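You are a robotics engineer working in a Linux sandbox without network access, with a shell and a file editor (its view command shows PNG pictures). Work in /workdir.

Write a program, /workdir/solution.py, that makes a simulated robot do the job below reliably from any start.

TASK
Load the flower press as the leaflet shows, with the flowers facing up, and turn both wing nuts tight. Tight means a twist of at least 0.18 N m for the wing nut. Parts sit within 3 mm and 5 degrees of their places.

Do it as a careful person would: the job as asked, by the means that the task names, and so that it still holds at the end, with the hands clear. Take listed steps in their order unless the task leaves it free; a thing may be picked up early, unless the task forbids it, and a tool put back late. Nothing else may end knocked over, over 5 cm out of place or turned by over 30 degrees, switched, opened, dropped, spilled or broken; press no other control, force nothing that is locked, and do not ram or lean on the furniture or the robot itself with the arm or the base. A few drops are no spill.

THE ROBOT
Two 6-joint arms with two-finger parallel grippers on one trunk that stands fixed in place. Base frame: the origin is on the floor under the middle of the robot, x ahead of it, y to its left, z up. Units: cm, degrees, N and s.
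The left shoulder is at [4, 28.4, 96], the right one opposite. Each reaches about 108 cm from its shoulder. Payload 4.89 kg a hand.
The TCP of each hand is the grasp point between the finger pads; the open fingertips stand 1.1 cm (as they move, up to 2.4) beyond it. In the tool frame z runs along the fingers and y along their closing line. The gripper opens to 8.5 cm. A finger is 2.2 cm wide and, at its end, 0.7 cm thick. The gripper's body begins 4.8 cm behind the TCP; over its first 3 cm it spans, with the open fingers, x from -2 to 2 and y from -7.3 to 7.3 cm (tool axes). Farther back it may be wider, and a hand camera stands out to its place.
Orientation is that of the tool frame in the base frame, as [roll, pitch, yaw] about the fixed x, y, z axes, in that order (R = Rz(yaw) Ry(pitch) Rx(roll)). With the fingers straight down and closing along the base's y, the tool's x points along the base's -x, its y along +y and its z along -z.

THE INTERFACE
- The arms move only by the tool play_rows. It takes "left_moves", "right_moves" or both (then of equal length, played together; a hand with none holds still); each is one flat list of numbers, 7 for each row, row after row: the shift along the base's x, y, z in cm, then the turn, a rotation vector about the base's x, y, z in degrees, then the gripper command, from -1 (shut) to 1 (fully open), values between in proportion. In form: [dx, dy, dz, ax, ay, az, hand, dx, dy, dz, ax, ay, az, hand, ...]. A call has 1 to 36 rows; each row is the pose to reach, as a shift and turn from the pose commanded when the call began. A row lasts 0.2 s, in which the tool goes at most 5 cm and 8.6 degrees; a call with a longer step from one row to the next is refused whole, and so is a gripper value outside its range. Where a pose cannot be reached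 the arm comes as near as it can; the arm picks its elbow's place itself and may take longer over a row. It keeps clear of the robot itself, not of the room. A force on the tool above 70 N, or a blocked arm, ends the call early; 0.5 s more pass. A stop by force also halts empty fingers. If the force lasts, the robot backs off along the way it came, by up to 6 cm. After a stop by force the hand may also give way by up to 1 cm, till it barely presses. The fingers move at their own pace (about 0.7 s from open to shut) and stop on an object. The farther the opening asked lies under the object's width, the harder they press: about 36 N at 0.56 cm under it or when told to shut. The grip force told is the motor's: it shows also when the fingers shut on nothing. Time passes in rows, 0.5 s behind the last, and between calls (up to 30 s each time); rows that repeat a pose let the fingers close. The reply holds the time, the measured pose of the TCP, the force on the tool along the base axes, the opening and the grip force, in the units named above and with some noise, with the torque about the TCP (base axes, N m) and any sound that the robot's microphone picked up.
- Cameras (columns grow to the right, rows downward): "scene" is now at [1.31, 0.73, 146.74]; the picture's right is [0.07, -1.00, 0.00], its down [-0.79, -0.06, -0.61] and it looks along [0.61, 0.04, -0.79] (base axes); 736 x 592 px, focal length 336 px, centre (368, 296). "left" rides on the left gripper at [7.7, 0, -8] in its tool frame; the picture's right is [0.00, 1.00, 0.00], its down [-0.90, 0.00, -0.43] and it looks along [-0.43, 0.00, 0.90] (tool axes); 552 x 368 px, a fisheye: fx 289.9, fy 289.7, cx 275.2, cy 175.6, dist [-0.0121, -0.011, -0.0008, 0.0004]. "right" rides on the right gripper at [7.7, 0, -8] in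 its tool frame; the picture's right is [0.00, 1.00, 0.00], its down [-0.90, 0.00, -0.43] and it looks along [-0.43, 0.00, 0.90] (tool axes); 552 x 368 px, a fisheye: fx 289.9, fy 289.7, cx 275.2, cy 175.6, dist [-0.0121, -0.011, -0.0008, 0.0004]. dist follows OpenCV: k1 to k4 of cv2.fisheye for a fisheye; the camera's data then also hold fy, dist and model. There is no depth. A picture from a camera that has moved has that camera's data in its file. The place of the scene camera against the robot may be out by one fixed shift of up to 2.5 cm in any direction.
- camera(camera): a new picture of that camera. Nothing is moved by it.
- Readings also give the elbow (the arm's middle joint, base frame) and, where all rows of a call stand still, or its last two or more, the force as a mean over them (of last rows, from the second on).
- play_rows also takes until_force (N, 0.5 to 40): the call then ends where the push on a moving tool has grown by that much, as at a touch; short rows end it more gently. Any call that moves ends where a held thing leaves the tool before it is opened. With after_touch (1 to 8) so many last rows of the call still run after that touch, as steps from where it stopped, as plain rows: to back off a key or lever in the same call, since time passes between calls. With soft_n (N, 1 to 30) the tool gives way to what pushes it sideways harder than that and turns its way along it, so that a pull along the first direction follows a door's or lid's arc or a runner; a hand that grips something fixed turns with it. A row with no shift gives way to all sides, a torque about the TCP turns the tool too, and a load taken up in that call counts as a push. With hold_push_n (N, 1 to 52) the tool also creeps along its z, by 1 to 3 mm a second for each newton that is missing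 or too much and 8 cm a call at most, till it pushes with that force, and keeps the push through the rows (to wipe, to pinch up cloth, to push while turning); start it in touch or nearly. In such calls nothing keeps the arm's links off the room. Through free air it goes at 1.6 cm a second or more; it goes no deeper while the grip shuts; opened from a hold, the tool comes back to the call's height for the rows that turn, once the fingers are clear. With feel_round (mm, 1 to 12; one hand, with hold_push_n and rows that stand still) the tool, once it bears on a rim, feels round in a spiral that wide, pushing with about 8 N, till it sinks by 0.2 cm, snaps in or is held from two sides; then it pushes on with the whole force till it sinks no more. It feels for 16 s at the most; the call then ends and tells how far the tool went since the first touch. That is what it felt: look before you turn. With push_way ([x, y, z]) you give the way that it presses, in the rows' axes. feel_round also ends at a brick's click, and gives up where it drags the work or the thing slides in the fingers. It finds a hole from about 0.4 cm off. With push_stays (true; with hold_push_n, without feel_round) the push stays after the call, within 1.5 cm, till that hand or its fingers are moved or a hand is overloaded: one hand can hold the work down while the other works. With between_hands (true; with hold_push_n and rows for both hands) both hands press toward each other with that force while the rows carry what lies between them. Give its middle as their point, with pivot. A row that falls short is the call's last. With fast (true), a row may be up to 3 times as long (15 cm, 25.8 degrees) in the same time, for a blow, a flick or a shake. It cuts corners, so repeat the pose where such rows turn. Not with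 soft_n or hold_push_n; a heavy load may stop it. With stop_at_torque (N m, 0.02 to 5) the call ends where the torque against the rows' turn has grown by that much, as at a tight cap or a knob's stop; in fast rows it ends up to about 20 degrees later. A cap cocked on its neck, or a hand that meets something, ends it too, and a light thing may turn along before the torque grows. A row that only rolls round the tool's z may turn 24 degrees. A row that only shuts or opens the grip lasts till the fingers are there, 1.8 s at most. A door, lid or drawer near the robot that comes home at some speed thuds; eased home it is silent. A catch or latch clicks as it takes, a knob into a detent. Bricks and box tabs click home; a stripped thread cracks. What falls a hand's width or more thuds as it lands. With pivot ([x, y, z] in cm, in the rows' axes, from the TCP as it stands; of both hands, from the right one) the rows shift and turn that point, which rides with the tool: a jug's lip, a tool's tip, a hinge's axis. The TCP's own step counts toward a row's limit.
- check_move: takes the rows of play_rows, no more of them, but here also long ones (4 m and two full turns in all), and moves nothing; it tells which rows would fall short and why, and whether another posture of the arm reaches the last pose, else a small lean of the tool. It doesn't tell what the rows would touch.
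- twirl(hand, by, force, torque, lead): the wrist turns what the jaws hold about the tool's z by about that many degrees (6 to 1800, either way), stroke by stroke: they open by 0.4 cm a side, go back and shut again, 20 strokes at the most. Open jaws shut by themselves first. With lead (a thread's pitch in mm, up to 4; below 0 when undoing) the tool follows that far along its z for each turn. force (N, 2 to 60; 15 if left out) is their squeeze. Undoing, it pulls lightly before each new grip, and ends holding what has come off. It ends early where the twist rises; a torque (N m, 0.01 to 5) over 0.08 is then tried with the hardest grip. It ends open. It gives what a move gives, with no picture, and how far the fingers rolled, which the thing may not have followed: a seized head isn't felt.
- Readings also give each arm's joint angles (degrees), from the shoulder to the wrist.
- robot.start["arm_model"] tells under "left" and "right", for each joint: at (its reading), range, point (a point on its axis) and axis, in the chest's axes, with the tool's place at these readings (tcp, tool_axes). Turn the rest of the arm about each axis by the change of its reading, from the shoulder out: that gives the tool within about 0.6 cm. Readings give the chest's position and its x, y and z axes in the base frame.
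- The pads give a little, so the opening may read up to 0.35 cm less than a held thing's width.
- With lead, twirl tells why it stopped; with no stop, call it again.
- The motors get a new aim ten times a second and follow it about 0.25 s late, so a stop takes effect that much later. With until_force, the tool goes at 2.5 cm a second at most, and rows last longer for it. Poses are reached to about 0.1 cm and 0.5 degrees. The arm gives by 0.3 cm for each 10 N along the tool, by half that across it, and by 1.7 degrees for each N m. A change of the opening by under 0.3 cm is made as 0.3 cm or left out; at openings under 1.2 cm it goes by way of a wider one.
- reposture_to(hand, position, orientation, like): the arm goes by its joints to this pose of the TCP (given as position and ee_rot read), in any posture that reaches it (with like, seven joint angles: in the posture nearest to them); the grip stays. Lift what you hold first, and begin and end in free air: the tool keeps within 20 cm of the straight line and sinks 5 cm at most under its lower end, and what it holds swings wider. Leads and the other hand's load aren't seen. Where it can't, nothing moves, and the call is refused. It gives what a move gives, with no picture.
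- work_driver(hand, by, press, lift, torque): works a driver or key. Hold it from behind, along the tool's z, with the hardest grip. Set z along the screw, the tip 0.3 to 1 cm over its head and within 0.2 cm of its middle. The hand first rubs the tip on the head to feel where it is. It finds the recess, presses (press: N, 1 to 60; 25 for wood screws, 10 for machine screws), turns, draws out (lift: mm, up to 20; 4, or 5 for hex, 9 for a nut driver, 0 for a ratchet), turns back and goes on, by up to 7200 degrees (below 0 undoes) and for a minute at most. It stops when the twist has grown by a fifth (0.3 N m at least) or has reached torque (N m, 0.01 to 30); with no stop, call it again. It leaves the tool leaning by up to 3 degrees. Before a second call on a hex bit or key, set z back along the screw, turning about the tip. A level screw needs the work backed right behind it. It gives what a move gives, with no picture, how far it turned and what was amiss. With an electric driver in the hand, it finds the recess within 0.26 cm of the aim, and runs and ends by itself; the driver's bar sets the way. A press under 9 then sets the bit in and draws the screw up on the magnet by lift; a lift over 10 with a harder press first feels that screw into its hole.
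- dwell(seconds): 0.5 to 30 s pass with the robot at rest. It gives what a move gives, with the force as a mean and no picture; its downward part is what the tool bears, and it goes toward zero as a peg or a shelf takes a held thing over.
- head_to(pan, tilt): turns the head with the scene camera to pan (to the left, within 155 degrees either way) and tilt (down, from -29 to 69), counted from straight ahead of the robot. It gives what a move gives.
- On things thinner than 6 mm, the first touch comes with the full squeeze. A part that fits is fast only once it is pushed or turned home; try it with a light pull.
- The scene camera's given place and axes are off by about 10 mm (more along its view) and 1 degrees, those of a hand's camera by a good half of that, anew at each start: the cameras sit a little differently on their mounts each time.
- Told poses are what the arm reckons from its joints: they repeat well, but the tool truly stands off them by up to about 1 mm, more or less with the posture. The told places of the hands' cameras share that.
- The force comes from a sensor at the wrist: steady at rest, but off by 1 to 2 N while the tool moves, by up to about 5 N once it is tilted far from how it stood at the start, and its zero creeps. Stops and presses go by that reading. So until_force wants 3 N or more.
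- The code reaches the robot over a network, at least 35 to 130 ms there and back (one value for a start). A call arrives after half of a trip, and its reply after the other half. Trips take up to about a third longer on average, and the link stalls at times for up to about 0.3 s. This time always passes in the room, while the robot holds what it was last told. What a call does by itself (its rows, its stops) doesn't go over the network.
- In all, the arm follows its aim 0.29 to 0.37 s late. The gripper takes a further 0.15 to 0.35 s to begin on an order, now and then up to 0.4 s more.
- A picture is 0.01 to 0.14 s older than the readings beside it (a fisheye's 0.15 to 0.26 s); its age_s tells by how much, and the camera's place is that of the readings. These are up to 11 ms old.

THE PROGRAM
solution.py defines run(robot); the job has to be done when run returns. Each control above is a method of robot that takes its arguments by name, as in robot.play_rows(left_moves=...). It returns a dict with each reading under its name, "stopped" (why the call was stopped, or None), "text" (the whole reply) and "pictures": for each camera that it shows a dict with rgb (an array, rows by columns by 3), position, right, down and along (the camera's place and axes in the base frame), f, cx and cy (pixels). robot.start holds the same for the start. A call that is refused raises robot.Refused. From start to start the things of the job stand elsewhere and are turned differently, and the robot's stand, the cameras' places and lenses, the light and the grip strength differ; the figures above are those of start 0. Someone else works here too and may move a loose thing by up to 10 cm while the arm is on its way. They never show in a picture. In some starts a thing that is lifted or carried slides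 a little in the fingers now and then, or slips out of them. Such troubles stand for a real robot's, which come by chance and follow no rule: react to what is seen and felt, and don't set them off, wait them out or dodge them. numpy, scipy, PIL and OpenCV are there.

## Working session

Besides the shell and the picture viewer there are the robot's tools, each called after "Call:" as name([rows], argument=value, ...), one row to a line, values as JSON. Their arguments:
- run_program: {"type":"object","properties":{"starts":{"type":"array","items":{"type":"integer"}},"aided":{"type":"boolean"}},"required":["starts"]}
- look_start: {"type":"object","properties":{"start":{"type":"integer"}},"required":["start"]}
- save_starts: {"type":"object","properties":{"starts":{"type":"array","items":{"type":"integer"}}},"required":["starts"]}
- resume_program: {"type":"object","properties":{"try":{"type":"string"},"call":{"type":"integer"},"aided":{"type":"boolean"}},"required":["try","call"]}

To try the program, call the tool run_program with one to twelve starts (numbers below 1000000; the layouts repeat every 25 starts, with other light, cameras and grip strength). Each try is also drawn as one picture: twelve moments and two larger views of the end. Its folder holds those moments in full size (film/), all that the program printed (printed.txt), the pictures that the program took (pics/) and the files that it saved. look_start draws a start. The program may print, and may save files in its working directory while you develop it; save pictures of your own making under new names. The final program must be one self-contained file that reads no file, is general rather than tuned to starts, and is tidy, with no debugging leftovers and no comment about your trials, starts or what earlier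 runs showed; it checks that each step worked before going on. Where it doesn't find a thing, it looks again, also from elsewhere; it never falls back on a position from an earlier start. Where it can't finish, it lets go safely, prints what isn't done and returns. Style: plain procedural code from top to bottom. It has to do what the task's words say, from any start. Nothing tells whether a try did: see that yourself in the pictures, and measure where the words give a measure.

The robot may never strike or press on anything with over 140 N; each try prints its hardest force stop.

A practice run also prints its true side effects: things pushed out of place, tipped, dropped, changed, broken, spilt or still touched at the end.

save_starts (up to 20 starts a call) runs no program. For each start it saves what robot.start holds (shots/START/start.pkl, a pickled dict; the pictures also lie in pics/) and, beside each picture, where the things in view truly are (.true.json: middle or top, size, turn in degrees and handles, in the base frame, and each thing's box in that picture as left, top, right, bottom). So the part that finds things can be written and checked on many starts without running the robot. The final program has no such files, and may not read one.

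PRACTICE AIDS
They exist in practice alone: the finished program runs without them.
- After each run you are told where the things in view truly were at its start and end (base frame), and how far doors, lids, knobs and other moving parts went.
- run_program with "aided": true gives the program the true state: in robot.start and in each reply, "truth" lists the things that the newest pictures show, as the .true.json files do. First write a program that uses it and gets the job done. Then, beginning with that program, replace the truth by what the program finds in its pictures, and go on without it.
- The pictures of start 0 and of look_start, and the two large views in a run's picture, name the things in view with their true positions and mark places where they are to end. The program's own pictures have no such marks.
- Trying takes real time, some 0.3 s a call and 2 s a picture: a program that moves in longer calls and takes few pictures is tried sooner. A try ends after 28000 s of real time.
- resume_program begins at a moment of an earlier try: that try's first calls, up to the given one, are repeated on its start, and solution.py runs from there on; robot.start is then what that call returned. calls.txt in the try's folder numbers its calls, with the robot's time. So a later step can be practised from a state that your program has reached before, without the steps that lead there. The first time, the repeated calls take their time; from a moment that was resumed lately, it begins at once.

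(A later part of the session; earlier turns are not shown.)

View /workdir/m.png

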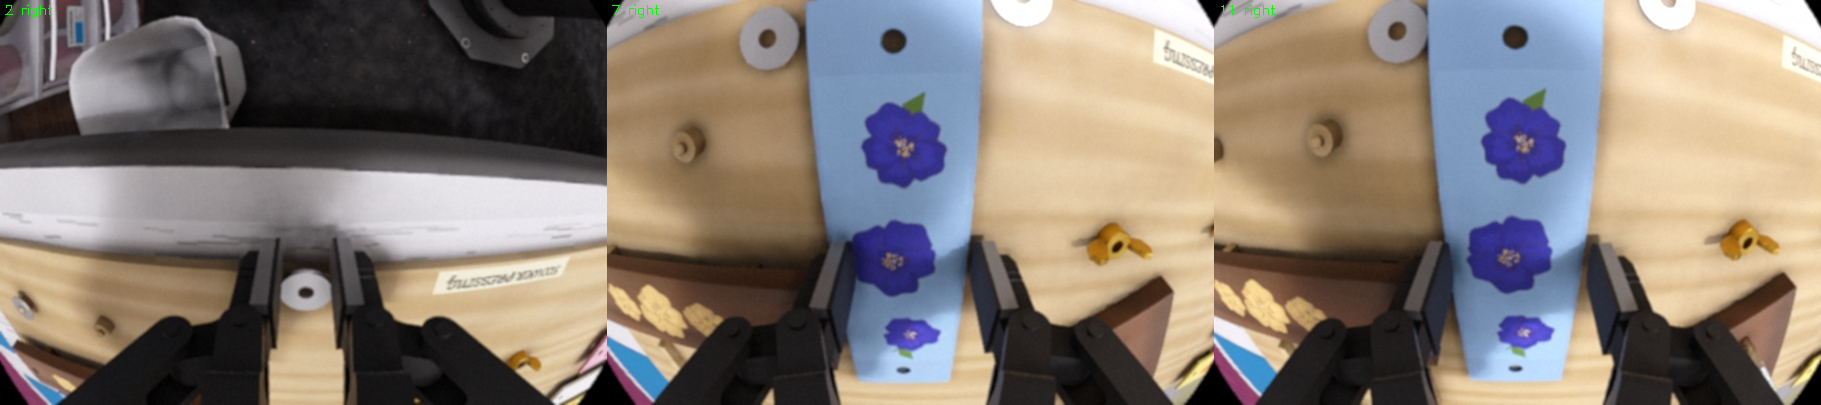

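```bash
cd /workdir; ls; wc -l src/*; cat build.sh; ls runs | tail -5
```

```text
__pycache__
build.sh
cal1.py
cal18.npy
cam0.py
col.py
crop.py
dry.py
exp.py
exp2.py
final.py
geo1.py
geo2.py
kin0.py
leaf.py
lib0.py
lib1.py
lib2.py
m.png
m2.png
m3.png
mleft.png
mont.py
mright.png
o1.txt
o2.txt
pics
resume.py
runs
shots
show.py
solution.py
src
src_v1
start0
t_a.py
t_dry.py
t_find.py
t_n.py
t_plan.py
tab.py
x_flat.py
  169 src/a_head.py
  259 src/b_arms.py
  258 src/c_vision.py
  118 src/d_small.py
   80 src/dev.py
  162 src/e_survey.py
  171 src/f_grip.py
  143 src/g_layers.py
  129 src/h_washers.py
  248 src/i_nuts.py
   62 src/z_run.py
 1799 total
#!/bin/bash
# build.sh [final] [extra]
cd /workdir; cat src/[a-z]_*.py > final.py
if [ "$1" = final ]; then cp final.py solution.py; else cat final.py src/dev.py $1 > solution.py; fi
python -m pyflakes final.py 2>/dev/null; python -m py_compile solution.py; wc -l final.py
027_start18
028_start0
029_start0
030_start0
031_start0
```

```bash
cd /workdir; cat src/a_head.py src/b_arms.py
```

```text
"""Loads the flower press as its leaflet shows and turns both wing nuts tight.

Lengths are in cm, angles in degrees. A pose is a 4 x 4 matrix in the base frame.
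A part's frame stands in the middle of its underside, with x along its length.
"""
from contextlib import suppress
from itertools import product
from types import SimpleNamespace

import cv2
import numpy as np
from numpy.linalg import inv, norm
from scipy.optimize import minimize
from scipy.spatial.transform import Rotation

HANDS = ("left", "right")
X, Y, Z = np.eye(3)

# The kit. The leaflet's order of layers, from the base up.
ORDER = ("pink", "plain", "blue", "plain", "yellow", "plain", "plate")
BOARD = np.array([76.0, 34.0])
RAIL, RAIL_X = np.array([0.8, 4.4, 1.0]), 5.5
BASE = np.array([19.8, 8.0, 1.8])
BOLT_X, BOLT_TOP, HOLE_RADIUS = 8.0, 6.3, 0.37
BLOTTER = np.array([19.0, 5.4, 0.4])
PLATE = np.array([19.0, 5.4, 1.2])
WASHER = np.array([2.2, 2.2, 0.2])
NUT, PITCH = np.array([3.6, 1.5, 1.9]), 0.1
HUB_RADIUS, HUB_FLATS, HUB_HEIGHT = 0.75, 1.39, 0.9
WING = np.array([(0.7, 0.25), (1.6, 0.75), (1.8, 1.4), (1.45, 1.87), (1.05, 1.8), (0.6, 0.9)])
WING_THICK, WING_WIDTH = 0.28, 1.0
SIDES = (-1, 1)

# The twist to tighten to, in N m: well above the 0.18 asked, and below what would turn the whole press.
TIGHT = 0.35

# How each part differs from the board's wood in log brightness, red/green and green/blue.
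TINTS = {"plain": (0.47, -0.15, -0.25), "pink": (0.29, 0.07, -0.33), "blue": (0.30, -0.35, -0.50),
         "yellow": (0.30, -0.05, 0.40), "plate": (-0.50, 0.17, 0.01)}

# The hand, in the tool frame.
CAMERA = np.array([7.7, 0.0, -8.0])
HAND_BALLS = np.array([(0, 4.6, -6.3, 2.4), (0, -4.6, -6.3, 2.4), (0, 0, -9.5, 4.0), (0, 0, -15, 4.5),
                       (0, 0, -24, 6.5), (7.9, 0, -9.0, 2.6), (5.0, 0, -11.0, 2.0)])
FULL_OPEN = 8.5
GIVE = 0.03  # cm for each newton along the tool

# What the program knows as it goes.
W = SimpleNamespace()


class Trouble(Exception):
    """A step did not work out."""


# ---------------------------------------------------------------- geometry

def shift(vector):
    pose = np.eye(4)
    pose[:3, 3] = vector
    return pose


def twist(vector):
    """The turn given by a rotation vector."""
    pose = np.eye(4)
    pose[:3, :3] = cv2.Rodrigues(np.radians(np.asarray(vector, float)))[0]
    return pose


def nudge(six):
    return shift(six[:3]) @ twist(six[3:6])


def turn_of(pose):
    return Rotation.from_matrix(pose[:3, :3]).as_rotvec(degrees=True)


def place(pose):
    return pose[:3, 3]


def axes(pose):
    return shift(-place(pose)) @ pose


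def carried(pose, points):
    return np.asarray(points, float) @ pose[:3, :3].T + place(pose)


def yaw_of(pose):
    return np.degrees(np.arctan2(pose[1, 0], pose[0, 0]))


def tilt_of(pose):
    """The angle between a pose's z axis and the vertical."""
    return np.degrees(np.arccos(min(1.0, abs(pose[2, 2]))))


def level(position, yaw=0.0):
    return shift(position) @ twist(Z * yaw)


def down(yaw, tilt=0.0, lean=0.0):
    """Fingers down, camera looking toward yaw; tilt points them forward, lean to the side."""
    return twist(Z * yaw) @ twist(-Y * tilt) @ twist(X * lean) @ twist(Y * 180)


def sind(angle):
    return np.sin(np.radians(angle))


def cosd(angle):
    return np.cos(np.radians(angle))


def ring(count):
    angles = np.arange(count) * 360 / count
    return np.stack([cosd(angles), sind(angles), 0 * angles], -1)


def about(point, angle):
    """The turn about the vertical through a point."""
    return level(point, angle) @ shift(-np.asarray(point))


def cheapest(options):
    return min(options, key=lambda option: option[0])


def size_of(kind):
    return {"plate": PLATE, "washer": WASHER, "nut": NUT}.get(kind, BLOTTER)


def nut_pieces():
    """The corners of the nut's eight-sided hub and of its two wings."""
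    hub = np.vstack([HUB_RADIUS * ring(8), HUB_RADIUS * ring(8) + Z * HUB_HEIGHT])
    return [hub] + [np.array([(side * x, y * WING_THICK / 2, z) for x, z in WING for y in SIDES]) for side in SIDES]


def shape_of(kind):
    """Points that span a part."""
    if kind == "nut":
        return np.vstack(nut_pieces())
    return np.array(list(product(np.linspace(-0.5, 0.5, 9), (-0.5, 0, 0.5), (0, 1)))) * size_of(kind)


def box(pose, size):
    """A box standing on a pose, as its middle pose and half sizes."""
    return pose @ shift(Z * size[2] / 2), np.asarray(size, float) / 2


def gaps(points, boxes):
    """Each point's distance to the nearest box."""
    local = [np.abs((points - place(pose)) @ pose[:3, :3]) - half for pose, half in boxes]
    return norm(np.maximum(local, 0), axis=-1).min(0)


def screened(eye, sights, boxes):
    """Whether each sight line, from the eye to eye + sight, runs through a box."""
    hit = np.zeros(sights.shape[:-1], bool)
    for pose, half in boxes:
        start, step = (eye - place(pose)) @ pose[:3, :3], sights @ pose[:3, :3] + 1e-9
        one, other = (-half - start) / step, (half - start) / step
        enter, leave = np.minimum(one, other).max(-1), np.maximum(one, other).min(-1)
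        hit |= (enter < leave) & (enter < 1) & (leave > 0)
    return hit


# ---------------------------------------------------------------- the arms

def learn_arm(hand):
    model = W.robot.start["arm_model"][hand]
    points, across = np.array(model["point"]), np.array(model["axis"][1])
    to_tool, tool_z = np.array(model["tcp"]) - points[5], np.array(model["tool_axes"])[:, 2]
    return SimpleNamespace(
        side=1 if hand == "left" else -1,
        root=np.array(W.robot.start["chest position"]) + points[0],
        upper=norm(np.cross(points[3] - points[1], across)),
        fore=norm(np.cross(points[4] - points[3], across)),
        aside=abs((points[5] - points[0]) @ across),
        link=norm(np.cross(to_tool, tool_z)), hand=to_tool @ tool_z,
        limits=np.array(model["range"])[[0, 1, 3, 4, 5, 6]])


def other(hand):
    return HANDS[1 - HANDS.index(hand)]


def posture(hand, pose):
    """The six joint angles for a pose and the place of the forearm's end, or None."""
    arm, along = W.arm[hand], pose[:3, 2]
    wrist = place(pose) - arm.hand * along - arm.root
    radius = norm(wrist[:2])
    if radius < arm.aside + 1:
        return None
    swing = np.arctan2(wrist[1], wrist[0]) + arm.side * np.arcsin(arm.aside / radius)
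    out = np.array([np.cos(swing), np.sin(swing), 0])
    across = np.array([-out[1], out[0], 0])
    link = ((along @ out) * Z - along[2] * out) / (np.hypot(along @ out, along[2]) + 1e-9)
    end = wrist - arm.link * link
    far, high = end @ out, end[2]
    bend = (far ** 2 + high ** 2 - arm.upper ** 2 - arm.fore ** 2) / (2 * arm.upper * arm.fore)
    if abs(bend) > 1:
        return None
    elbow = np.arccos(bend)
    shoulder = np.arctan2(far, high) - np.arctan2(arm.fore * np.sin(elbow), arm.upper + arm.fore * bend)
    angles = [-arm.side * swing, shoulder, elbow, shoulder + elbow + np.arctan2(link[2], link @ out),
              np.arccos(-arm.side * across @ along),
              np.arctan2(-arm.side * link @ pose[:3, 1], -link @ pose[:3, 0])]
    return np.degrees(angles), arm.root + end


def tip(width):
    """How far the fingertips stand beyond the TCP at an opening."""
    return 1.1 + 0.935 * (np.sqrt(5.715 ** 2 - (width / 2 - 0.49) ** 2) - 4.30)


def fingers(width):
    """Points on the fingers and their links at an opening, in the tool frame."""
    profile = ((1.1, 0.0, 0.0), (1.1, 0.7, 0.0), (1.1, 1.1, 1.2), (1.1, 1.4, 2.6), (1.9, 3.0, 4.6))
    return np.array([(along * half, side * (width / 2 + out), tip(width) - back)
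                     for (half, out, back), along, side in product(profile, (-1, 0, 1), SIDES)])


def load(hand):
    """Points on what a hand holds, in the tool frame."""
    if W.held is None or hand != W.worker:
        return np.zeros((0, 3))
    return carried(W.held.grip, shape_of(W.held.kind))


def strain(hand, pose, margin=1.0):
    """Zero for an easy pose, more near the arm's limits, infinite where it can't or mustn't go."""
    found = posture(hand, pose)
    if found is None:
        return np.inf
    angles, forearm_end = found
    limits = W.arm[hand].limits
    spare = np.minimum(angles - limits[:, 0], limits[:, 1] - angles)
    balls = np.vstack([carried(pose, HAND_BALLS[:, :3]), forearm_end])
    room = (gaps(balls, W.obstacles) - np.append(HAND_BALLS[:, 3], 7.0)).min()
    apart = norm((balls - W.arm[other(hand)].root)[:, :2], axis=1).min()
    elbow_in = sind(angles[0]) * sind(min(angles[1], 0))
    leeway = min(spare.min() - 2, (spare[2] - 5) / 2, (angles[1] + 36) / 4, (0.35 - elbow_in) / 0.04, (apart - 35) / 3)
    if leeway < margin or room < 0.2 + 0.3 * max(margin, 0):
        return np.inf
    return (max(0, 28 - spare[2]) / 10 + max(0, 12 - spare[5]) / 10 + max(0, abs(angles[0]) - 55) / 15
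            + max(0, 2.5 - room) + max(0, 50 - apart) / 6)


def strain_at(hand, pose, rise=7.0):
    """The strain of working at a pose and of coming down to it."""
    return strain(hand, pose) + strain(hand, shift(Z * rise) @ pose)


def swing_and_yaw(pose):
    axis = np.cross(-Z, pose[:3, 2])
    swing = axis / (norm(axis) + 1e-12) * np.degrees(np.arctan2(norm(axis), -pose[2, 2]))
    return swing, yaw_of(twist(-swing) @ pose @ twist(Y * 180))


def line(start, goal, step=4.0, long_way=False):
    """The rows of a straight move, turning the short or the long way round."""
    (swing0, yaw0), (swing1, yaw1) = swing_and_yaw(start), swing_and_yaw(goal)
    spin = (yaw1 - yaw0 + 180) % 360 - 180
    spin -= np.copysign(360, spin) * long_way
    path = place(goal) - place(start)
    count = int(max(norm(path) / step, (abs(spin) + norm(swing1 - swing0)) / 8)) + 1
    return [shift(place(start) + f * path) @ twist(swing0 + f * (swing1 - swing0)) @ down(yaw0 + f * spin)
            for f in np.arange(1, count + 1) / count]


def passable(hand, rows, parts, margin):
    """Whether the arm can follow the rows and keep the given points of the hand clear."""
    points = np.array([carried(row, parts) for row in rows])
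    points = np.vstack([points, (points[1:] + points[:-1]) / 2]).reshape(-1, 3)
    if gaps(points, W.obstacles).min() < 1.0 or any(np.isinf(strain(hand, row, margin)) for row in rows):
        return False
    wrists = [posture(hand, row)[0][5] for row in rows]
    return np.abs(np.diff(wrists)).max(initial=0) < 90


def crossing(hand, start, goal, parts, margin):
    """Rows that go up, across and down to a pose, or None; a long way leads over all that may stand on the board."""
    far = norm((place(goal) - place(start))[:2]) > 14
    for height in W.top + np.roll([0, 6, 10, 13, 17, 22, 30, 38], -2 * far):
        one, two = (shift(Z * max(0, height - end[2, 3])) @ end for end in (start, goal))
        for long_way in (False, True):
            across = line(one, two, long_way=long_way)
            if passable(hand, [one] + across, parts, margin):
                return line(start, one) + across + line(two, goal)
    return None


def yaw_ahead(hand, target):
    return np.degrees(np.arctan2(*(target - W.arm[hand].root)[1::-1]))


def route(hand, goal, width):
    """Rows to a pose, straight across or else by way of easy poses nearer to the shoulder."""
    start = W.aim[hand]
    parts = np.vstack([fingers(width), fingers(W.width[hand]), load(hand)])
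    hubs = [level(W.arm[hand].root, yaw_ahead(hand, place(end))) @ shift((50, 0, 6)) @ down(0) for end in (start, goal)]
    for margin, stops in product((0, -4), ([], hubs[:1], hubs[1:], hubs)):
        poses = [start, *stops, goal]
        legs = [crossing(hand, one, two, parts, margin) for one, two in zip(poses, poses[1:])]
        if all(legs):
            return sum(legs, [])
    raise Trouble(f"the {hand} arm has no way there")


def measured(hand):
    pose = shift(W.reply[hand + "_position"])
    pose[:3, :3] = Rotation.from_euler("xyz", W.reply[hand + "_ee_rot"], degrees=True).as_matrix()
    return pose


def opening(hand):
    return W.reply[hand + "_gripper_width"]


def play(hand, rows, width=None, rest=2, **options):
    """Leads the hand through the rows. True where a touch or twist that was asked for ended it."""
    if width is not None:
        W.width[hand] = width
    grip = np.clip(2 * W.width[hand] / FULL_OPEN - 1, -1, 1)
    rows = rows + rows[-1:] * rest
    while rows:
        start, numbers, count = W.aim[hand], [], 0
        for row in rows[:36]:
            spin = turn_of(row @ inv(start))
            if norm(spin) > 160:
                break
            numbers += [*(place(row) - place(start)), *spin, grip]
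            count += 1
        try:
            W.reply = W.robot.play_rows(**{hand + "_moves": [float(n) for n in numbers]}, **options)
        except W.robot.Refused as refusal:
            raise Trouble(f"a move was refused: {refusal}") from None
        W.aim[hand], rows = rows[count - 1], rows[count:]
        if "hold_push_n" in options:
            creep = Z * (measured(hand)[2, 3] - GIVE * options["hold_push_n"] - W.aim[hand][2, 3])
            W.aim[hand], *rows = [shift(creep) @ row for row in [W.aim[hand]] + rows]
        stopped, short = W.reply["stopped"], "out of reach" in W.reply["text"]
        if stopped or short:
            W.aim[hand] = measured(hand)
            if stopped and "asked" in stopped:
                return True
            raise Trouble(stopped or f"the {hand} arm fell short")
    return False


def move(hand, goal, width=None, step=4.0, **options):
    return play(hand, line(W.aim[hand], goal, step), width, **options)


def lift(hand, height, **options):
    return move(hand, shift(Z * height) @ W.aim[hand], **options)


def set_opening(hand, width):
    play(hand, [W.aim[hand]], width, rest=3)


def settle(hand, goal):
    """Moves to a pose in free air and takes out what the arm is off by."""
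    move(hand, goal)
    for _ in range(3):
        now = measured(hand)
        miss, spin = place(goal) - place(now), turn_of(goal @ inv(now))
        if np.abs(miss).max() < 0.06 and abs(spin[2]) < 0.25 and norm(spin) < 0.8:
            break
        gain = 1.0 if norm(miss) > 0.2 else 0.7
        W.aim[hand] = shift(place(goal) - gain * miss) @ twist(-gain * spin) @ axes(goal)
        move(hand, goal)


def park(hand):
    home = shift(W.arm[hand].root + (38, 22 * W.arm[hand].side, 20)) @ down(40 * W.arm[hand].side)
    if norm(place(W.aim[hand]) - place(home)) > 1:
        play(hand, route(hand, home, W.width[hand]))


def travel(hand, goal, width=None):
    """Takes the hand to a pose in free air, with the other arm out of the way."""
    park(other(hand))
    W.worker = hand
    if norm(place(measured(hand)) - place(W.aim[hand])) > 0.25:
        W.aim[hand] = measured(hand)
    play(hand, route(hand, goal, W.width[hand] if width is None else width), width)


def loose(*kinds):
    return [thing for thing in W.loose if thing.kind in kinds]


def forget(thing):
    W.loose = [one for one in W.loose if one is not thing]
    survey_obstacles()


def stack_height():
    return BASE[2] + sum(size_of(kind)[2] for kind in W.stack)


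def bolt(side, height):
    """The point on a bolt's axis at a height above the board."""
    return carried(W.base, (side * BOLT_X, 0, height))


def things_on_board(but=None):
    """Boxes for the press, the racks' rails, the washers' pegs and the loose parts."""
    boxes = [box(W.base, BASE), box(W.base, (*BLOTTER[:2], stack_height()))]
    boxes += [box(shift(bolt(side, 0)), (0.6, 0.6, BOLT_TOP)) for side in SIDES]
    boxes += [box(shift(bolt(side, BOLT_TOP - 1)), (NUT[0], NUT[0], NUT[2] + 1)) for side in W.nuts]
    boxes += [box(rack @ shift((side * RAIL_X, 0, -RAIL[2])), RAIL) for rack in W.racks for side in SIDES]
    boxes += [box(shift(peg), (1.2, 1.2, 1.2)) for peg in W.pegs]
    return boxes + [box(thing.pose, size_of(thing.kind)) for thing in W.loose if thing is not but]


def survey_obstacles():
    """What the arms keep clear of: the table, the leaflet and basket behind the board, and what is on it."""
    slope = W.board @ shift((0, 19.3, -1)) @ twist(-X * 28.5)
    W.obstacles = [box(W.board @ shift(-Z * 20), (300, 300, 20)), box(slope @ shift(Y * 20), (110, 40, 32)),
                   box(W.board @ shift(Y * 49), (110, 40, 38))] + things_on_board()
```

```bash
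cd /workdir; cat src/c_vision.py
```

```text
# ---------------------------------------------------------------- pictures

def project(view, points):
    local = (np.asarray(points, float) - place(view.pose)) @ view.pose[:3, :3]
    radius = np.hypot(local[..., 0], local[..., 1]) + 1e-12
    angle = np.arctan2(radius, local[..., 2])
    bent = angle * np.polyval(view.lens, angle * angle)
    return view.centre + view.focal * local[..., :2] * (bent / radius)[..., None]


def sight_lines(view, pixels):
    flat = (pixels - view.centre) / view.focal
    angle = bent = norm(flat, axis=-1, keepdims=True) + 1e-12
    for _ in range(6):
        angle = bent / np.polyval(view.lens, angle * angle)
    return np.concatenate([flat * np.sin(angle) / bent, np.cos(angle)], -1) @ view.pose[:3, :3].T


def pick_pixels(image, pixels):
    spots = pixels.astype(np.float32).reshape(-1, pixels.shape[-2], 2)
    values = cv2.remap(image, spots[..., 0], spots[..., 1], cv2.INTER_LINEAR, borderValue=(np.nan,) * 3)
    return values.reshape(*pixels.shape[:-1], *image.shape[2:])


def sample(view, points):
    return pick_pixels(view.tint, project(view, points))


def top_view(view, centre, radius, pitch):
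    """The picture laid out on a level square around a point, and the points of that square."""
    steps = np.arange(-int(radius / pitch), int(radius / pitch) + 1) * pitch
    points = centre + steps[None, :, None] * X + steps[:, None, None] * Y
    return sample(view, points), points


def hand_boxes(tool, width):
    """What hides the view: palm, fingers and their links."""
    boxes = [(tool @ shift(-Z * 9.4), np.array([3.0, 7.0, 3.0]))]
    for side in (-1, 1):
        boxes += [(tool @ shift((0, side * (width / 2 + 0.65), tip(width) - 2.2)), np.array([1.25, 0.75, 2.3])),
                  (tool @ shift((0, side * (width / 2 + 1.6), tip(width) - 5.4)), np.array([1.9, 1.7, 2.3])),
                  (tool @ shift((0, side * (width / 4 + 3.0), tip(width) - 7.0)), np.array([1.9, 2.8, 1.7]))]
    return boxes


def make_view(picture, hand):
    """A hand's picture as log brightness, red/green and green/blue, blank where the hand hides it."""
    told = shift(carried(measured(hand), CAMERA))
    frame = np.array([picture["right"], picture["down"], picture["along"]]).T
    told[:3, :3] = Rotation.from_matrix(frame).as_matrix()
    red, green, blue = np.log(picture["rgb"].astype(np.float32) + 6).transpose(2, 0, 1)
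    view = SimpleNamespace(
        hand=hand, told=told, pose=told @ nudge(W.mount[hand]), tool=measured(hand), covers=[],
        focal=np.array([picture["f"], picture["fy"]]), centre=np.array([picture["cx"], picture["cy"]]),
        lens=[*picture["dist"][::-1], 1.0], tint=np.dstack([(red + green + blue) / 3, red - green, green - blue]))
    pixels = np.dstack(np.meshgrid(np.arange(red.shape[1]), np.arange(red.shape[0])))[::2, ::2]
    hidden = screened(place(view.pose), 30 * sight_lines(view, pixels), hand_boxes(view.tool, opening(hand)))
    view.tint[cv2.resize(hidden.astype(np.uint8), red.shape[::-1]) > 0] = np.nan
    return view


def look(hand):
    return make_view(W.robot.camera(camera=hand)["pictures"][hand], hand)


def vantage(hand, target, height, yaws, ahead=12.0, tilts=(0, -12, 12, -24, 24, 34)):
    """The easiest pose that has the camera that high over a target, which lies that far ahead of the fingers' line."""
    best = np.inf, None
    for tilt, lean, (rank, yaw) in product(tilts, (0, -12, 12), enumerate(yaws)):
        cost = abs(tilt - tilts[0]) / 8 + abs(lean) / 6 + rank / 20
        if cost >= best[0]:
            continue
        pose = down(yaw, tilt, lean)
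        sight = carried(pose, (-sind(ahead), 0, cosd(ahead)))
        pose = shift(target + sight * height / sight[2] - carried(pose, CAMERA)) @ pose
        parts = carried(pose, np.vstack([fingers(0.0), fingers(FULL_OPEN), load(hand)]))
        if gaps(parts, W.obstacles).min() > 1.2:
            best = cheapest([best, (cost + strain(hand, pose), pose)])
    return best


def yaws_from(hand):
    """All headings, the nearest to the hand's present one first."""
    return swing_and_yaw(W.aim[hand])[1] + np.array([0, 30, -30, 60, -60, 90, -90, 120, -120, 150, -150, 180])


def look_at(hand, target, height, yaws=None, width=None, **how):
    """Takes a picture of a target from about that high, or from higher where the hand has no room."""
    for rise in (0, 3, 7):
        cost, pose = vantage(hand, target, height + rise, yaws_from(hand) if yaws is None else yaws, **how)
        if np.isfinite(cost):
            travel(hand, pose, width)
            return look(hand)
    raise Trouble(f"the {hand} camera can't get there")


def look_round(hand, target, yaw, turns):
    """Close pictures of a small thing from several sides."""
    views = []
    for turn in turns:
        with suppress(Trouble):
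            views.append(look_at(hand, target, 14, yaw + turn + np.array([0, 25, -25, 50, -50]), FULL_OPEN, ahead=27))
    if len(views) < 2:
        raise Trouble(f"the {hand} camera can't get round it")
    return views


def nearer_hand(target):
    return min(HANDS, key=lambda hand: vantage(hand, target, 22, yaws_from(hand))[0] + 0.5 * (hand != W.worker))


# ---------------------------------------------------------------- outlines

def box_outline(size, eye):
    """Points on a box's silhouette from an eye in its frame, with their outward and running directions."""
    rows = []
    for axis, sign in product((0, 1), (-1, 1)):
        outward, running = sign * np.eye(3)[axis], np.eye(3)[1 - axis]
        height = 0.0 if eye @ outward > size[axis] / 2 else size[2]
        half = size[1 - axis] / 2 - 0.2
        for along in np.linspace(-half, half, 36):
            rows.append([outward * size[axis] / 2 + running * along + Z * height, outward, running])
    return np.array(rows)


def circle_outline(centre, radius, count, sign=1):
    return np.stack([centre + radius * ring(count), sign * ring(count), np.cross(Z, ring(count))], 1)


def base_outline(eye):
    return box_outline(BASE, eye)


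def card_outline(kind):
    size = size_of(kind)
    holes = [circle_outline(X * x + Z * size[2], HOLE_RADIUS, 18, -1) for x in (-BOLT_X, BOLT_X)]
    return lambda eye: np.vstack([box_outline(size, eye), *holes])


def washer_outline(eye):
    rim = circle_outline(Z * WASHER[2], WASHER[0] / 2, 48)
    rim[:, 0, 2] *= rim[:, 1] @ eye < WASHER[0] / 2
    return rim


def crossings(view, pose, outline, reach):
    """Where the picture's edges cross an outline: points, edge pixels, normals and edge sizes."""
    model = outline(carried(inv(pose), place(view.pose)))
    points = carried(pose, model[:, 0])
    pixels = project(view, points)
    running = project(view, carried(pose, model[:, 0] + 0.01 * model[:, 2])) - pixels
    outward = project(view, carried(pose, model[:, 0] + 0.01 * model[:, 1])) - pixels
    running /= norm(running, axis=1, keepdims=True)
    normals = running[:, ::-1] * (1, -1)
    normals *= np.sign((normals * outward).sum(1, keepdims=True))
    span = max(2.0, reach * view.focal[0] / norm(place(pose) - place(view.pose)))
    offsets = np.arange(-int(2 * span) - 3, int(2 * span) + 4) / 2
    across = pixels[:, None] + offsets[:, None] * normals[:, None]
    profile = np.mean([pick_pixels(view.tint, across + k * running[:, None]) for k in (-1, 0, 1)], 0)
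    steps = norm((profile[:, 4:] - profile[:, :-4]) * (1.0, 1.5, 1.2), axis=-1)
    offsets = offsets[2:-2]
    seen = ~np.isnan(steps).any(1) & ~screened(place(view.pose), points - place(view.pose), view.covers)
    steps = steps[seen]
    peak = (steps * np.exp(-0.5 * (offsets / span) ** 2))[:, 1:-1].argmax(1) + 1
    before, size, after = (steps[np.arange(len(steps)), peak + k] for k in (-1, 0, 1))
    found = offsets[peak] + 0.5 * np.clip((after - before) / (2 * np.maximum(2 * size - before - after, 1e-4)), -2, 2)
    return model[seen, 0], pixels[seen] + found[:, None] * normals[seen], normals[seen], size


def misses(view, pose, edges):
    points, pixels, normals, _ = edges
    return ((project(view, carried(pose, points)) - pixels) * normals).sum(1)


def descend(residuals, free, freedom, sizes, scale):
    """Robust least squares, with each unknown held to about its freedom."""
    weights = np.clip(sizes / 0.15, 0, 1)
    for _ in range(4):
        miss = residuals(free)
        slopes = np.array([residuals(free + 1e-3 * unit) - miss for unit in np.eye(len(free))]).T / 1e-3
        trust = weights / (1 + (miss / scale) ** 2)
        free = free - np.linalg.solve(slopes.T @ (trust[:, None] * slopes) + np.diag(freedom ** -2.0),
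                                      slopes.T @ (trust * miss) + free / freedom ** 2)
    return free


def fit(views, pose, outline, freedom, reaches=(0.6, 0.35, 0.2, 0.12), needed=40):
    """The pose, near the given one, whose outline lies on the pictures' edges, and the share of it that does."""
    def residuals(trial):
        return trial[6] + np.concatenate([misses(view, pose @ nudge(trial), edge) for view, edge in zip(views, edges)])

    free = np.zeros(7)
    for reach in reaches:
        edges = [crossings(view, pose @ nudge(free), outline, reach) for view in views]
        sizes = np.concatenate([edge[3] for edge in edges])
        if len(sizes) < needed:
            return pose, 0.0
        free = descend(residuals, free, np.append(freedom, 0.3), sizes, max(0.5, 4 * reach))
    return pose @ nudge(free), np.mean((np.abs(residuals(free)) < 1.0) & (sizes > 0.05))


def best_fit(views, guesses, outline, freedom, **how):
    """The best of the fits from several first guesses."""
    best = guesses[0], -1.0
    for guess in guesses:
        best = max(best, fit(views, guess, outline, freedom, **how), key=lambda found: found[1])
        if best[1] > 0.9:
            break
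    return best


def find_oblongs(view, centre, radius, size, least=2.6):
    """Poses of level oblongs of a size whose tops lie at the centre's height, best first."""
    pitch = 0.25
    image, points = top_view(view, centre, radius + size[0] / 2 + 1, pitch)
    middle = (len(image) - 1) / 2
    half_length, half_width = (int(round(side / 2 / pitch)) for side in size[:2])
    near = norm(points - centre, axis=-1) < radius
    found = []
    for yaw in range(0, 180, 3):
        spin = cv2.getRotationMatrix2D((middle, middle), yaw, 1)
        turned = cv2.warpAffine(image, spin, image.shape[:2], borderValue=(np.nan,) * 3)
        sides = []
        for axis, half, window in ((0, half_width, (2 * half_length - 3, 1)), (1, half_length, (1, 2 * half_width - 3))):
            step = np.roll(turned, 2, axis) - np.roll(turned, -2, axis)
            known = cv2.blur(np.isfinite(step[..., 0]).astype(np.float32), window)[..., None]
            step = cv2.blur(np.nan_to_num(step).clip(-0.8, 0.8), window) / np.maximum(known, 0.6)
            sides += [np.roll(step, -half, axis), -np.roll(step, half, axis)]
        heading = sum(sides) * np.float32((0.3, 1.5, 1.5))
        heading /= np.sqrt(np.einsum("ijk,ijk->ij", heading, heading))[..., None] + 1e-6
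        votes = [np.tanh(np.einsum("ijk,ijk->ij", side, heading) / 0.2) for side in sides]
        score = (sum(votes) - np.abs(votes[0] - votes[1])) * near
        for row, column in np.argwhere((score > least) & (score == cv2.dilate(score, np.ones((9, 9), np.uint8)))):
            position = carried(level(centre, yaw), points[row, column] - centre) - Z * size[2]
            found.append((score[row, column], level(position, yaw)))
    best = []
    for _, pose in sorted(found, key=lambda option: -option[0]):
        if all(norm(place(pose) - place(kept)) > 3.0 for kept in best):
            best.append(pose)
    return best


def kind_of(view, pose, size):
    """The kind of layer whose colour, against the wood around, an oblong has."""
    eye = carried(inv(pose), place(view.pose))
    outline = box_outline(size, eye)
    inner = (outline[:, 0] - 0.35 * outline[:, 1]) * (1, 1, 0) + Z * size[2]
    inside, outside = (sample(view, carried(pose, points)) for points in (inner, outline[:, 0] + 0.6 * outline[:, 1]))
    known = np.isfinite(inside + outside).all(1)
    if known.sum() < 40:
        return None
    stress = np.array([0.3, 1.5, 1.0])
    tint = (np.median(inside[known], 0) - np.median(outside[known], 0)) * stress
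    likeness = {kind: tint @ (usual * stress) / norm(tint) / norm(usual * stress) for kind, usual in TINTS.items()}
    kind = max(likeness, key=likeness.get)
    return kind if likeness[kind] > 0.85 and norm(tint) > 0.1 else None
```

```bash
cd /workdir; cat src/d_small.py src/e_survey.py
```

```text
# ---------------------------------------------------------------- washers and nuts in pictures

def wood_tint(view):
    """The board's green/blue in a picture."""
    spots = np.array(list(product(np.linspace(-0.45, 0.45, 40), np.linspace(-0.45, 0.45, 20), [0]))) * (*BOARD, 0)
    values = sample(view, carried(W.board, spots))[:, 2]
    return np.nanmedian(values) if np.isfinite(values).any() else np.nan


def goldness(view, tint):
    """1 for the nuts' brass, -1 for anything else, 0 where nothing is seen."""
    return np.nan_to_num(np.clip((tint[..., 2] - wood_tint(view) - 0.3) / 0.15, -1, 1))


def nut_spots(view, centre, radius):
    """The middles of clearly brass patches that are about as large as a nut."""
    pitch = 0.15
    image, points = top_view(view, centre, radius, pitch)
    gold = cv2.morphologyEx((goldness(view, image) > 0).astype(np.uint8), cv2.MORPH_CLOSE, np.ones((4, 4)))
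    count, labels, stats, _ = cv2.connectedComponentsWithStats(gold)
    patches = [labels == label for label in range(1, count)
               if 1.3 < stats[label, 4] * pitch ** 2 < 11 and stats[label, 2:4].max() * pitch < 7.5]
    return [points[patch].mean(0) for patch in patches if np.nanpercentile(image[patch, 2], 80) > wood_tint(view) + 0.65]


def washer_spots(view, centre, radius):
    """The middles of grey discs as large as a washer."""
    pitch = 0.15
    image, points = top_view(view, centre, radius, pitch)
    image = cv2.blur(np.nan_to_num(image - (0, 0, wood_tint(view))).astype(np.float32), (2, 2))
    inside, outside = (np.array([np.roll(image, np.rint(way[:2] * reach / pitch).astype(int), (0, 1))
                                 for way in ring(12)]) for reach in (0.8, 1.45))
    steps = (inside - outside) * np.float32((0.4, 1.5, 1.5))
    heading = steps.sum(0)
    heading /= norm(heading, axis=-1, keepdims=True) + 1e-6
    score = np.tanh((steps * heading).sum(-1) / 0.15).mean(0) * (inside[..., 2].mean(0) < -0.12)
    spots = []
    for row, column in np.argwhere((score > 0.7) & (score == cv2.dilate(score, np.ones((15, 15), np.uint8)))):
        pose, share = fit([view], level(points[row, column]), washer_outline, (1, 1, 0.3, 0.1, 0.1, 0.01),
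                          (0.3, 0.2, 0.12), needed=30)
        spots += [place(pose)] * bool(share > 0.8)
    return spots


def meeting_point(views, points, near):
    """Where the sight lines from the views to their points meet; near settles what they leave open."""
    matrix, vector = 0.01 * np.eye(3), 0.01 * near
    for view, point in zip(views, points):
        along = (point - place(view.pose)) / norm(point - place(view.pose))
        across = np.eye(3) - np.outer(along, along)
        matrix, vector = matrix + across, vector + across @ point
    return np.linalg.solve(matrix, vector)


def pinpoint(views, spots_in, near):
    """The place of the small thing that is nearest to a point in all views, or None."""
    points = []
    for view in views:
        spots = spots_in(view, near, 6)
        if not spots:
            return None
        points.append(min(spots, key=lambda spot: norm(spot - near)))
    return meeting_point(views, points, near)


def nut_windows(views, centre, zoom=3):
    """Enlarged cuts of the views round a point, as goldness."""
    windows = []
    for view in views:
        half = 2.9 * view.focal[0] / norm(centre - place(view.pose))
        corner, steps = project(view, centre) - half, np.arange(0, 2 * half, 1 / zoom)
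        gold = goldness(view, pick_pixels(view.tint, corner + np.dstack(np.meshgrid(steps, steps))))
        windows.append((view, corner, zoom, gold.astype(np.float32), np.maximum(gold, 0).sum() + 1))
    return windows


def nut_overlap(windows, pose, pieces=nut_pieces()):
    """How well a nut at a pose covers the brass in the windows and nothing else; 1 at best."""
    shares = []
    for view, corner, zoom, gold, area in windows:
        mask = np.zeros(gold.shape, np.uint8)
        for piece in pieces:
            pixels = (project(view, carried(pose, piece)) - corner) * zoom * 16
            cv2.fillConvexPoly(mask, cv2.convexHull(pixels.astype(np.int32)), 1, shift=4)
        shares.append(cv2.mean(gold, mask)[0] * cv2.countNonZero(mask) / area)
    return np.mean(shares)


def refine_nut(windows, pose, freedom):
    """The pose near the given one, within about the freedom, that matches the windows best, and how well."""
    def moved(free):
        six = np.zeros(6)
        six[used] = free * freedom[used]
        return shift(six[:3]) @ shift(middle) @ twist(six[3:]) @ shift(-middle) @ pose

    freedom, middle = np.array(freedom, float), carried(pose, Z * HUB_RADIUS)
    used = np.flatnonzero(freedom)
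    simplex = 0.6 * np.vstack([np.zeros(len(used)), np.eye(len(used))])
    best = minimize(lambda free: 0.003 * free @ free - nut_overlap(windows, moved(free)), simplex[0], method="Nelder-Mead",
                    options={"initial_simplex": simplex, "xatol": 0.03, "fatol": 0.002, "maxfev": 300})
    return moved(best.x), nut_overlap(windows, moved(best.x))


def nut_pose(views, centre):
    """The pose of the nut at a point, standing or lying, and how well it matches the views."""
    windows = nut_windows(views, centre)
    attitudes = [twist(Z * yaw) for yaw in range(0, 180, 15)]
    attitudes += [twist(Z * yaw) @ twist(X * 90) @ twist(Z * roll) for yaw in range(0, 360, 15) for roll in (-19, 0, 19)]
    guesses = sorted((shift(centre) @ attitude @ shift(-Z * 0.8) for attitude in attitudes),
                     key=lambda pose: -nut_overlap(windows, pose))
    guesses = guesses[:3] + [next(pose for pose in guesses if (tilt_of(pose) < 45) == upright) for upright in (True, False)]
    pose, _ = max((refine_nut(windows, pose, (0.25, 0.25, 0.25, 12, 12, 15)) for pose in guesses), key=lambda found: found[1])
    if pose[2, 2] > cosd(15):
        return refine_nut(windows, level(place(pose), yaw_of(pose)), (0.15, 0.15, 0.15, 0, 0, 8))
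    pose = pose @ twist(Z * 180 * (pose[2, 1] < 0))
    return refine_nut(windows, pose, (0.15, 0.15, 0.15, 8, 8, 8))


# ---------------------------------------------------------------- finding the kit

def cards_in(view, centre, radius):
    """The layers that a picture shows around a point, with their tops at about that point's height."""
    cards = []
    for pose in find_oblongs(view, centre, radius, BLOTTER):
        kind = kind_of(view, pose, BLOTTER)
        if kind:
            guesses = [pose @ shift(X * along) for along in (0, 0.9, -0.9)]
            pose, share = best_fit([view], guesses, card_outline(kind), (2, 2, 0.8, 2, 2, 5), needed=100)
            if share > 0.88 and kind_of(view, pose, size_of(kind)) == kind:
                sight = place(pose) - place(view.pose)
                cards.append(SimpleNamespace(kind=kind, pose=pose, lost=False, merit=-sight[2] / norm(sight) ** 2))
    return cards


def fit_base(view, pose, height_freedom=0.1):
    """Fits the base's outline, as far as the layers on it and a held part leave it in sight."""
    for reaches in ((0.6, 0.35), (0.2, 0.12)):
        view.covers = [box(pose, (BLOTTER[0] + 0.3, BLOTTER[1] + 0.4, stack_height()))] if W.stack else []
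        if W.held is not None:
            view.covers.append(box(view.tool @ W.held.grip @ shift(-Z * 0.2), size_of(W.held.kind) + 0.4))
        pose, share = fit([view], pose, base_outline, (2, 2, height_freedom, 0.02, 0.02, 5), reaches, needed=24)
    view.covers = []
    return level(place(pose), yaw_of(pose)), share


def base_in(view, centre, radius):
    """The pose of the press's base, if a picture shows it around a point."""
    for pose in find_oblongs(view, centre * (1, 1, 0) + Z * (W.top + BASE[2]), radius, BASE, least=2.2):
        pose, share = fit_base(view, pose, 0.8)
        if share > 0.9 and (W.stack or kind_of(view, pose, BASE) == "plate"):
            return pose
    return None


def note_kit(view, centre, radius=45):
    """Adds what a picture shows to what is known; of two sightings of one thing, the closer counts."""
    for card in cards_in(view, centre * (1, 1, 0) + Z * (W.top + RAIL[2] + BLOTTER[2]), radius):
        same = [known for known in W.loose if norm(place(known.pose) - place(card.pose)) < 6]
        if all(card.merit > known.merit for known in same):
            W.loose = [known for known in W.loose if all(known is not one for one in same)] + [card]
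    base = base_in(view, centre, radius)
    W.base = W.base if base is None else base


def facing(pose):
    """The same oblong's pose with its y axis pointing away from the robot."""
    return pose if pose[:2, 1] @ place(pose)[:2] > 0 else pose @ twist(Z * 180)


def find_kit():
    """Looks from high up, from more and more places, till the base and all layers are seen; gives the views."""
    scene = W.robot.start["pictures"]["scene"]
    eye, along = np.array(scene["position"]), np.array(scene["along"])
    centre = eye + along * (W.top - eye[2]) / min(along[2], -0.5)
    views = [make_view(W.robot.start["pictures"][hand], hand) for hand in HANDS]
    for W.top in W.top + np.array([0, -4, 4, -8, 8, 0]):
        for view in views:
            note_kit(view, centre)
        if W.loose:
            break
    for count, (side, ahead) in enumerate([(20, 0), (0, 12), (0, -12), (32, -10), (32, 10), (10, 20)]):
        for hand in HANDS:
            yaw = yaw_of(facing(W.loose[0].pose)) if W.loose else -90 - 30 * count
            target = carried(level(centre, yaw), (-side * W.arm[hand].side, ahead, 0))
            with suppress(Trouble):
                views.append(look_at(hand, target, 40, yaw + 90 + np.array([0, 30, -30]), FULL_OPEN))
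                note_kit(views[-1], centre)
        if W.base is not None and all(len(loose(kind)) >= ORDER.count(kind) for kind in ORDER):
            return views
    raise Trouble("not all parts of the press are in sight")


def lay_out_board():
    """The layers' racks fill the board's corners: that gives the board's place."""
    cards = [card for kind in set(ORDER)
             for card in sorted(loose(kind), key=lambda card: -card.merit)[:ORDER.count(kind)]]
    heading = np.degrees(np.angle(sum(np.exp(2j * np.radians(yaw_of(card.pose))) for card in cards))) / 2
    spots = carried(twist(-Z * heading), [place(card.pose) for card in cards])
    middle = carried(twist(Z * heading), (spots.min(0) + spots.max(0)) / 2)
    W.board = facing(level((*middle[:2], W.top), heading))
    for card in cards:
        yaw = yaw_of(card.pose) + 180 * (card.pose[:3, 0] @ W.board[:3, 0] < 0)
        card.pose = level((*place(card.pose)[:2], W.top + RAIL[2]), yaw)
    W.base = level((*place(W.base)[:2], W.top), yaw_of(W.base))
    W.loose, W.racks = cards, [card.pose for card in cards]
    survey_obstacles()


def adjust(hand, seen):
    """Fits the camera's seat on its hand and the layers' poses together to the edges seen."""
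    def residuals(trial):
        for view, _, _ in seen:
            view.pose = view.told @ nudge(trial[1:7])
        poses = {index: W.loose[index].pose @ nudge(trial[7 + 6 * rank:]) for rank, index in enumerate(used)}
        return trial[0] + np.concatenate([misses(view, poses[index], edges) for view, index, edges in seen])

    used = sorted({index for _, index, _ in seen})
    freedom = np.array([0.3, 0.5, 0.5, 0.5, 0.6, 0.6, 0.6] + [2, 2, 2, 0.1, 0.1, 3] * len(used))
    free = np.concatenate([[0], W.mount[hand], np.zeros(6 * len(used))])
    for scale in (8.0, 2.0, 0.7):
        free = descend(residuals, free, freedom, np.concatenate([edges[3] for _, _, edges in seen]), scale)
    W.mount[hand] = free[1:7]
    for rank, index in enumerate(used):
        W.loose[index].pose = W.loose[index].pose @ nudge(free[7 + 6 * rank:])
    return [W.loose[index] for index in used]


def cards_seen(hand, views, centre):
    """The edges of the known layers around a point in each of the views."""
    seen = []
    for view in views:
        view.pose = view.told @ nudge(W.mount[hand])
        found = cards_in(view, centre + Z * BLOTTER[2], 14)
        for index, card in enumerate(W.loose):
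            if norm(place(card.pose) - centre) < 12:
                same = [one.pose for one in found if norm(place(one.pose) - place(card.pose)) < 3.5]
                guess = shift(place(same[0])) @ axes(card.pose) if same else card.pose
                pose, share = fit([view], guess, card_outline(card.kind), (2, 2, 1, 2, 2, 3), needed=90)
                if share > 0.9:
                    seen.append((view, index, crossings(view, pose, card_outline(card.kind), 0.12)))
    return seen


def calibrate(hand):
    """Finds how a camera sits on its hand from views of some layers in many poses; gives the board's height."""
    def discomfort(card):
        return (abs(norm((place(card.pose) - W.arm[hand].root)[:2]) - 55)
                + 1.5 * abs(carried(inv(W.board), place(card.pose))[1] + 3) + 30 * (card.kind == "plate"))

    for card in sorted(W.loose, key=discomfort)[:4]:
        centre, views = place(card.pose), []
        heading = yaw_ahead(hand, centre)
        for yaw, tilt, height in ((140, -22, 17), (90, 14, 20), (45, -24, 24), (0, 18, 17), (0, -20, 15),
                                  (-45, 0, 22), (-90, -24, 16), (-140, 12, 22)):
            with suppress(Trouble):
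                views.append(look_at(hand, centre, height, heading + yaw + np.array([0, 20, -20]), FULL_OPEN,
                                     ahead=18, tilts=(tilt, 0)))
        for enough in (2, 3, 6):
            seen = cards_seen(hand, views, centre)
            if len({id(view) for view, _, _ in seen}) < enough:
                break
            used = adjust(hand, seen)
        else:
            return min(one.pose[2, 3] for one in used) - RAIL[2]
    raise Trouble(f"the {hand} camera could not be calibrated")


def survey():
    """Finds the board, the base and the layers, and calibrates both hand cameras on them."""
    views = find_kit()
    lay_out_board()
    W.top = np.mean([calibrate(hand) for hand in HANDS])
    for card in W.loose:
        card.merit /= 2
    for view in views:
        view.pose = view.told @ nudge(W.mount[view.hand])
        note_kit(view, place(W.board))
    lay_out_board()
```

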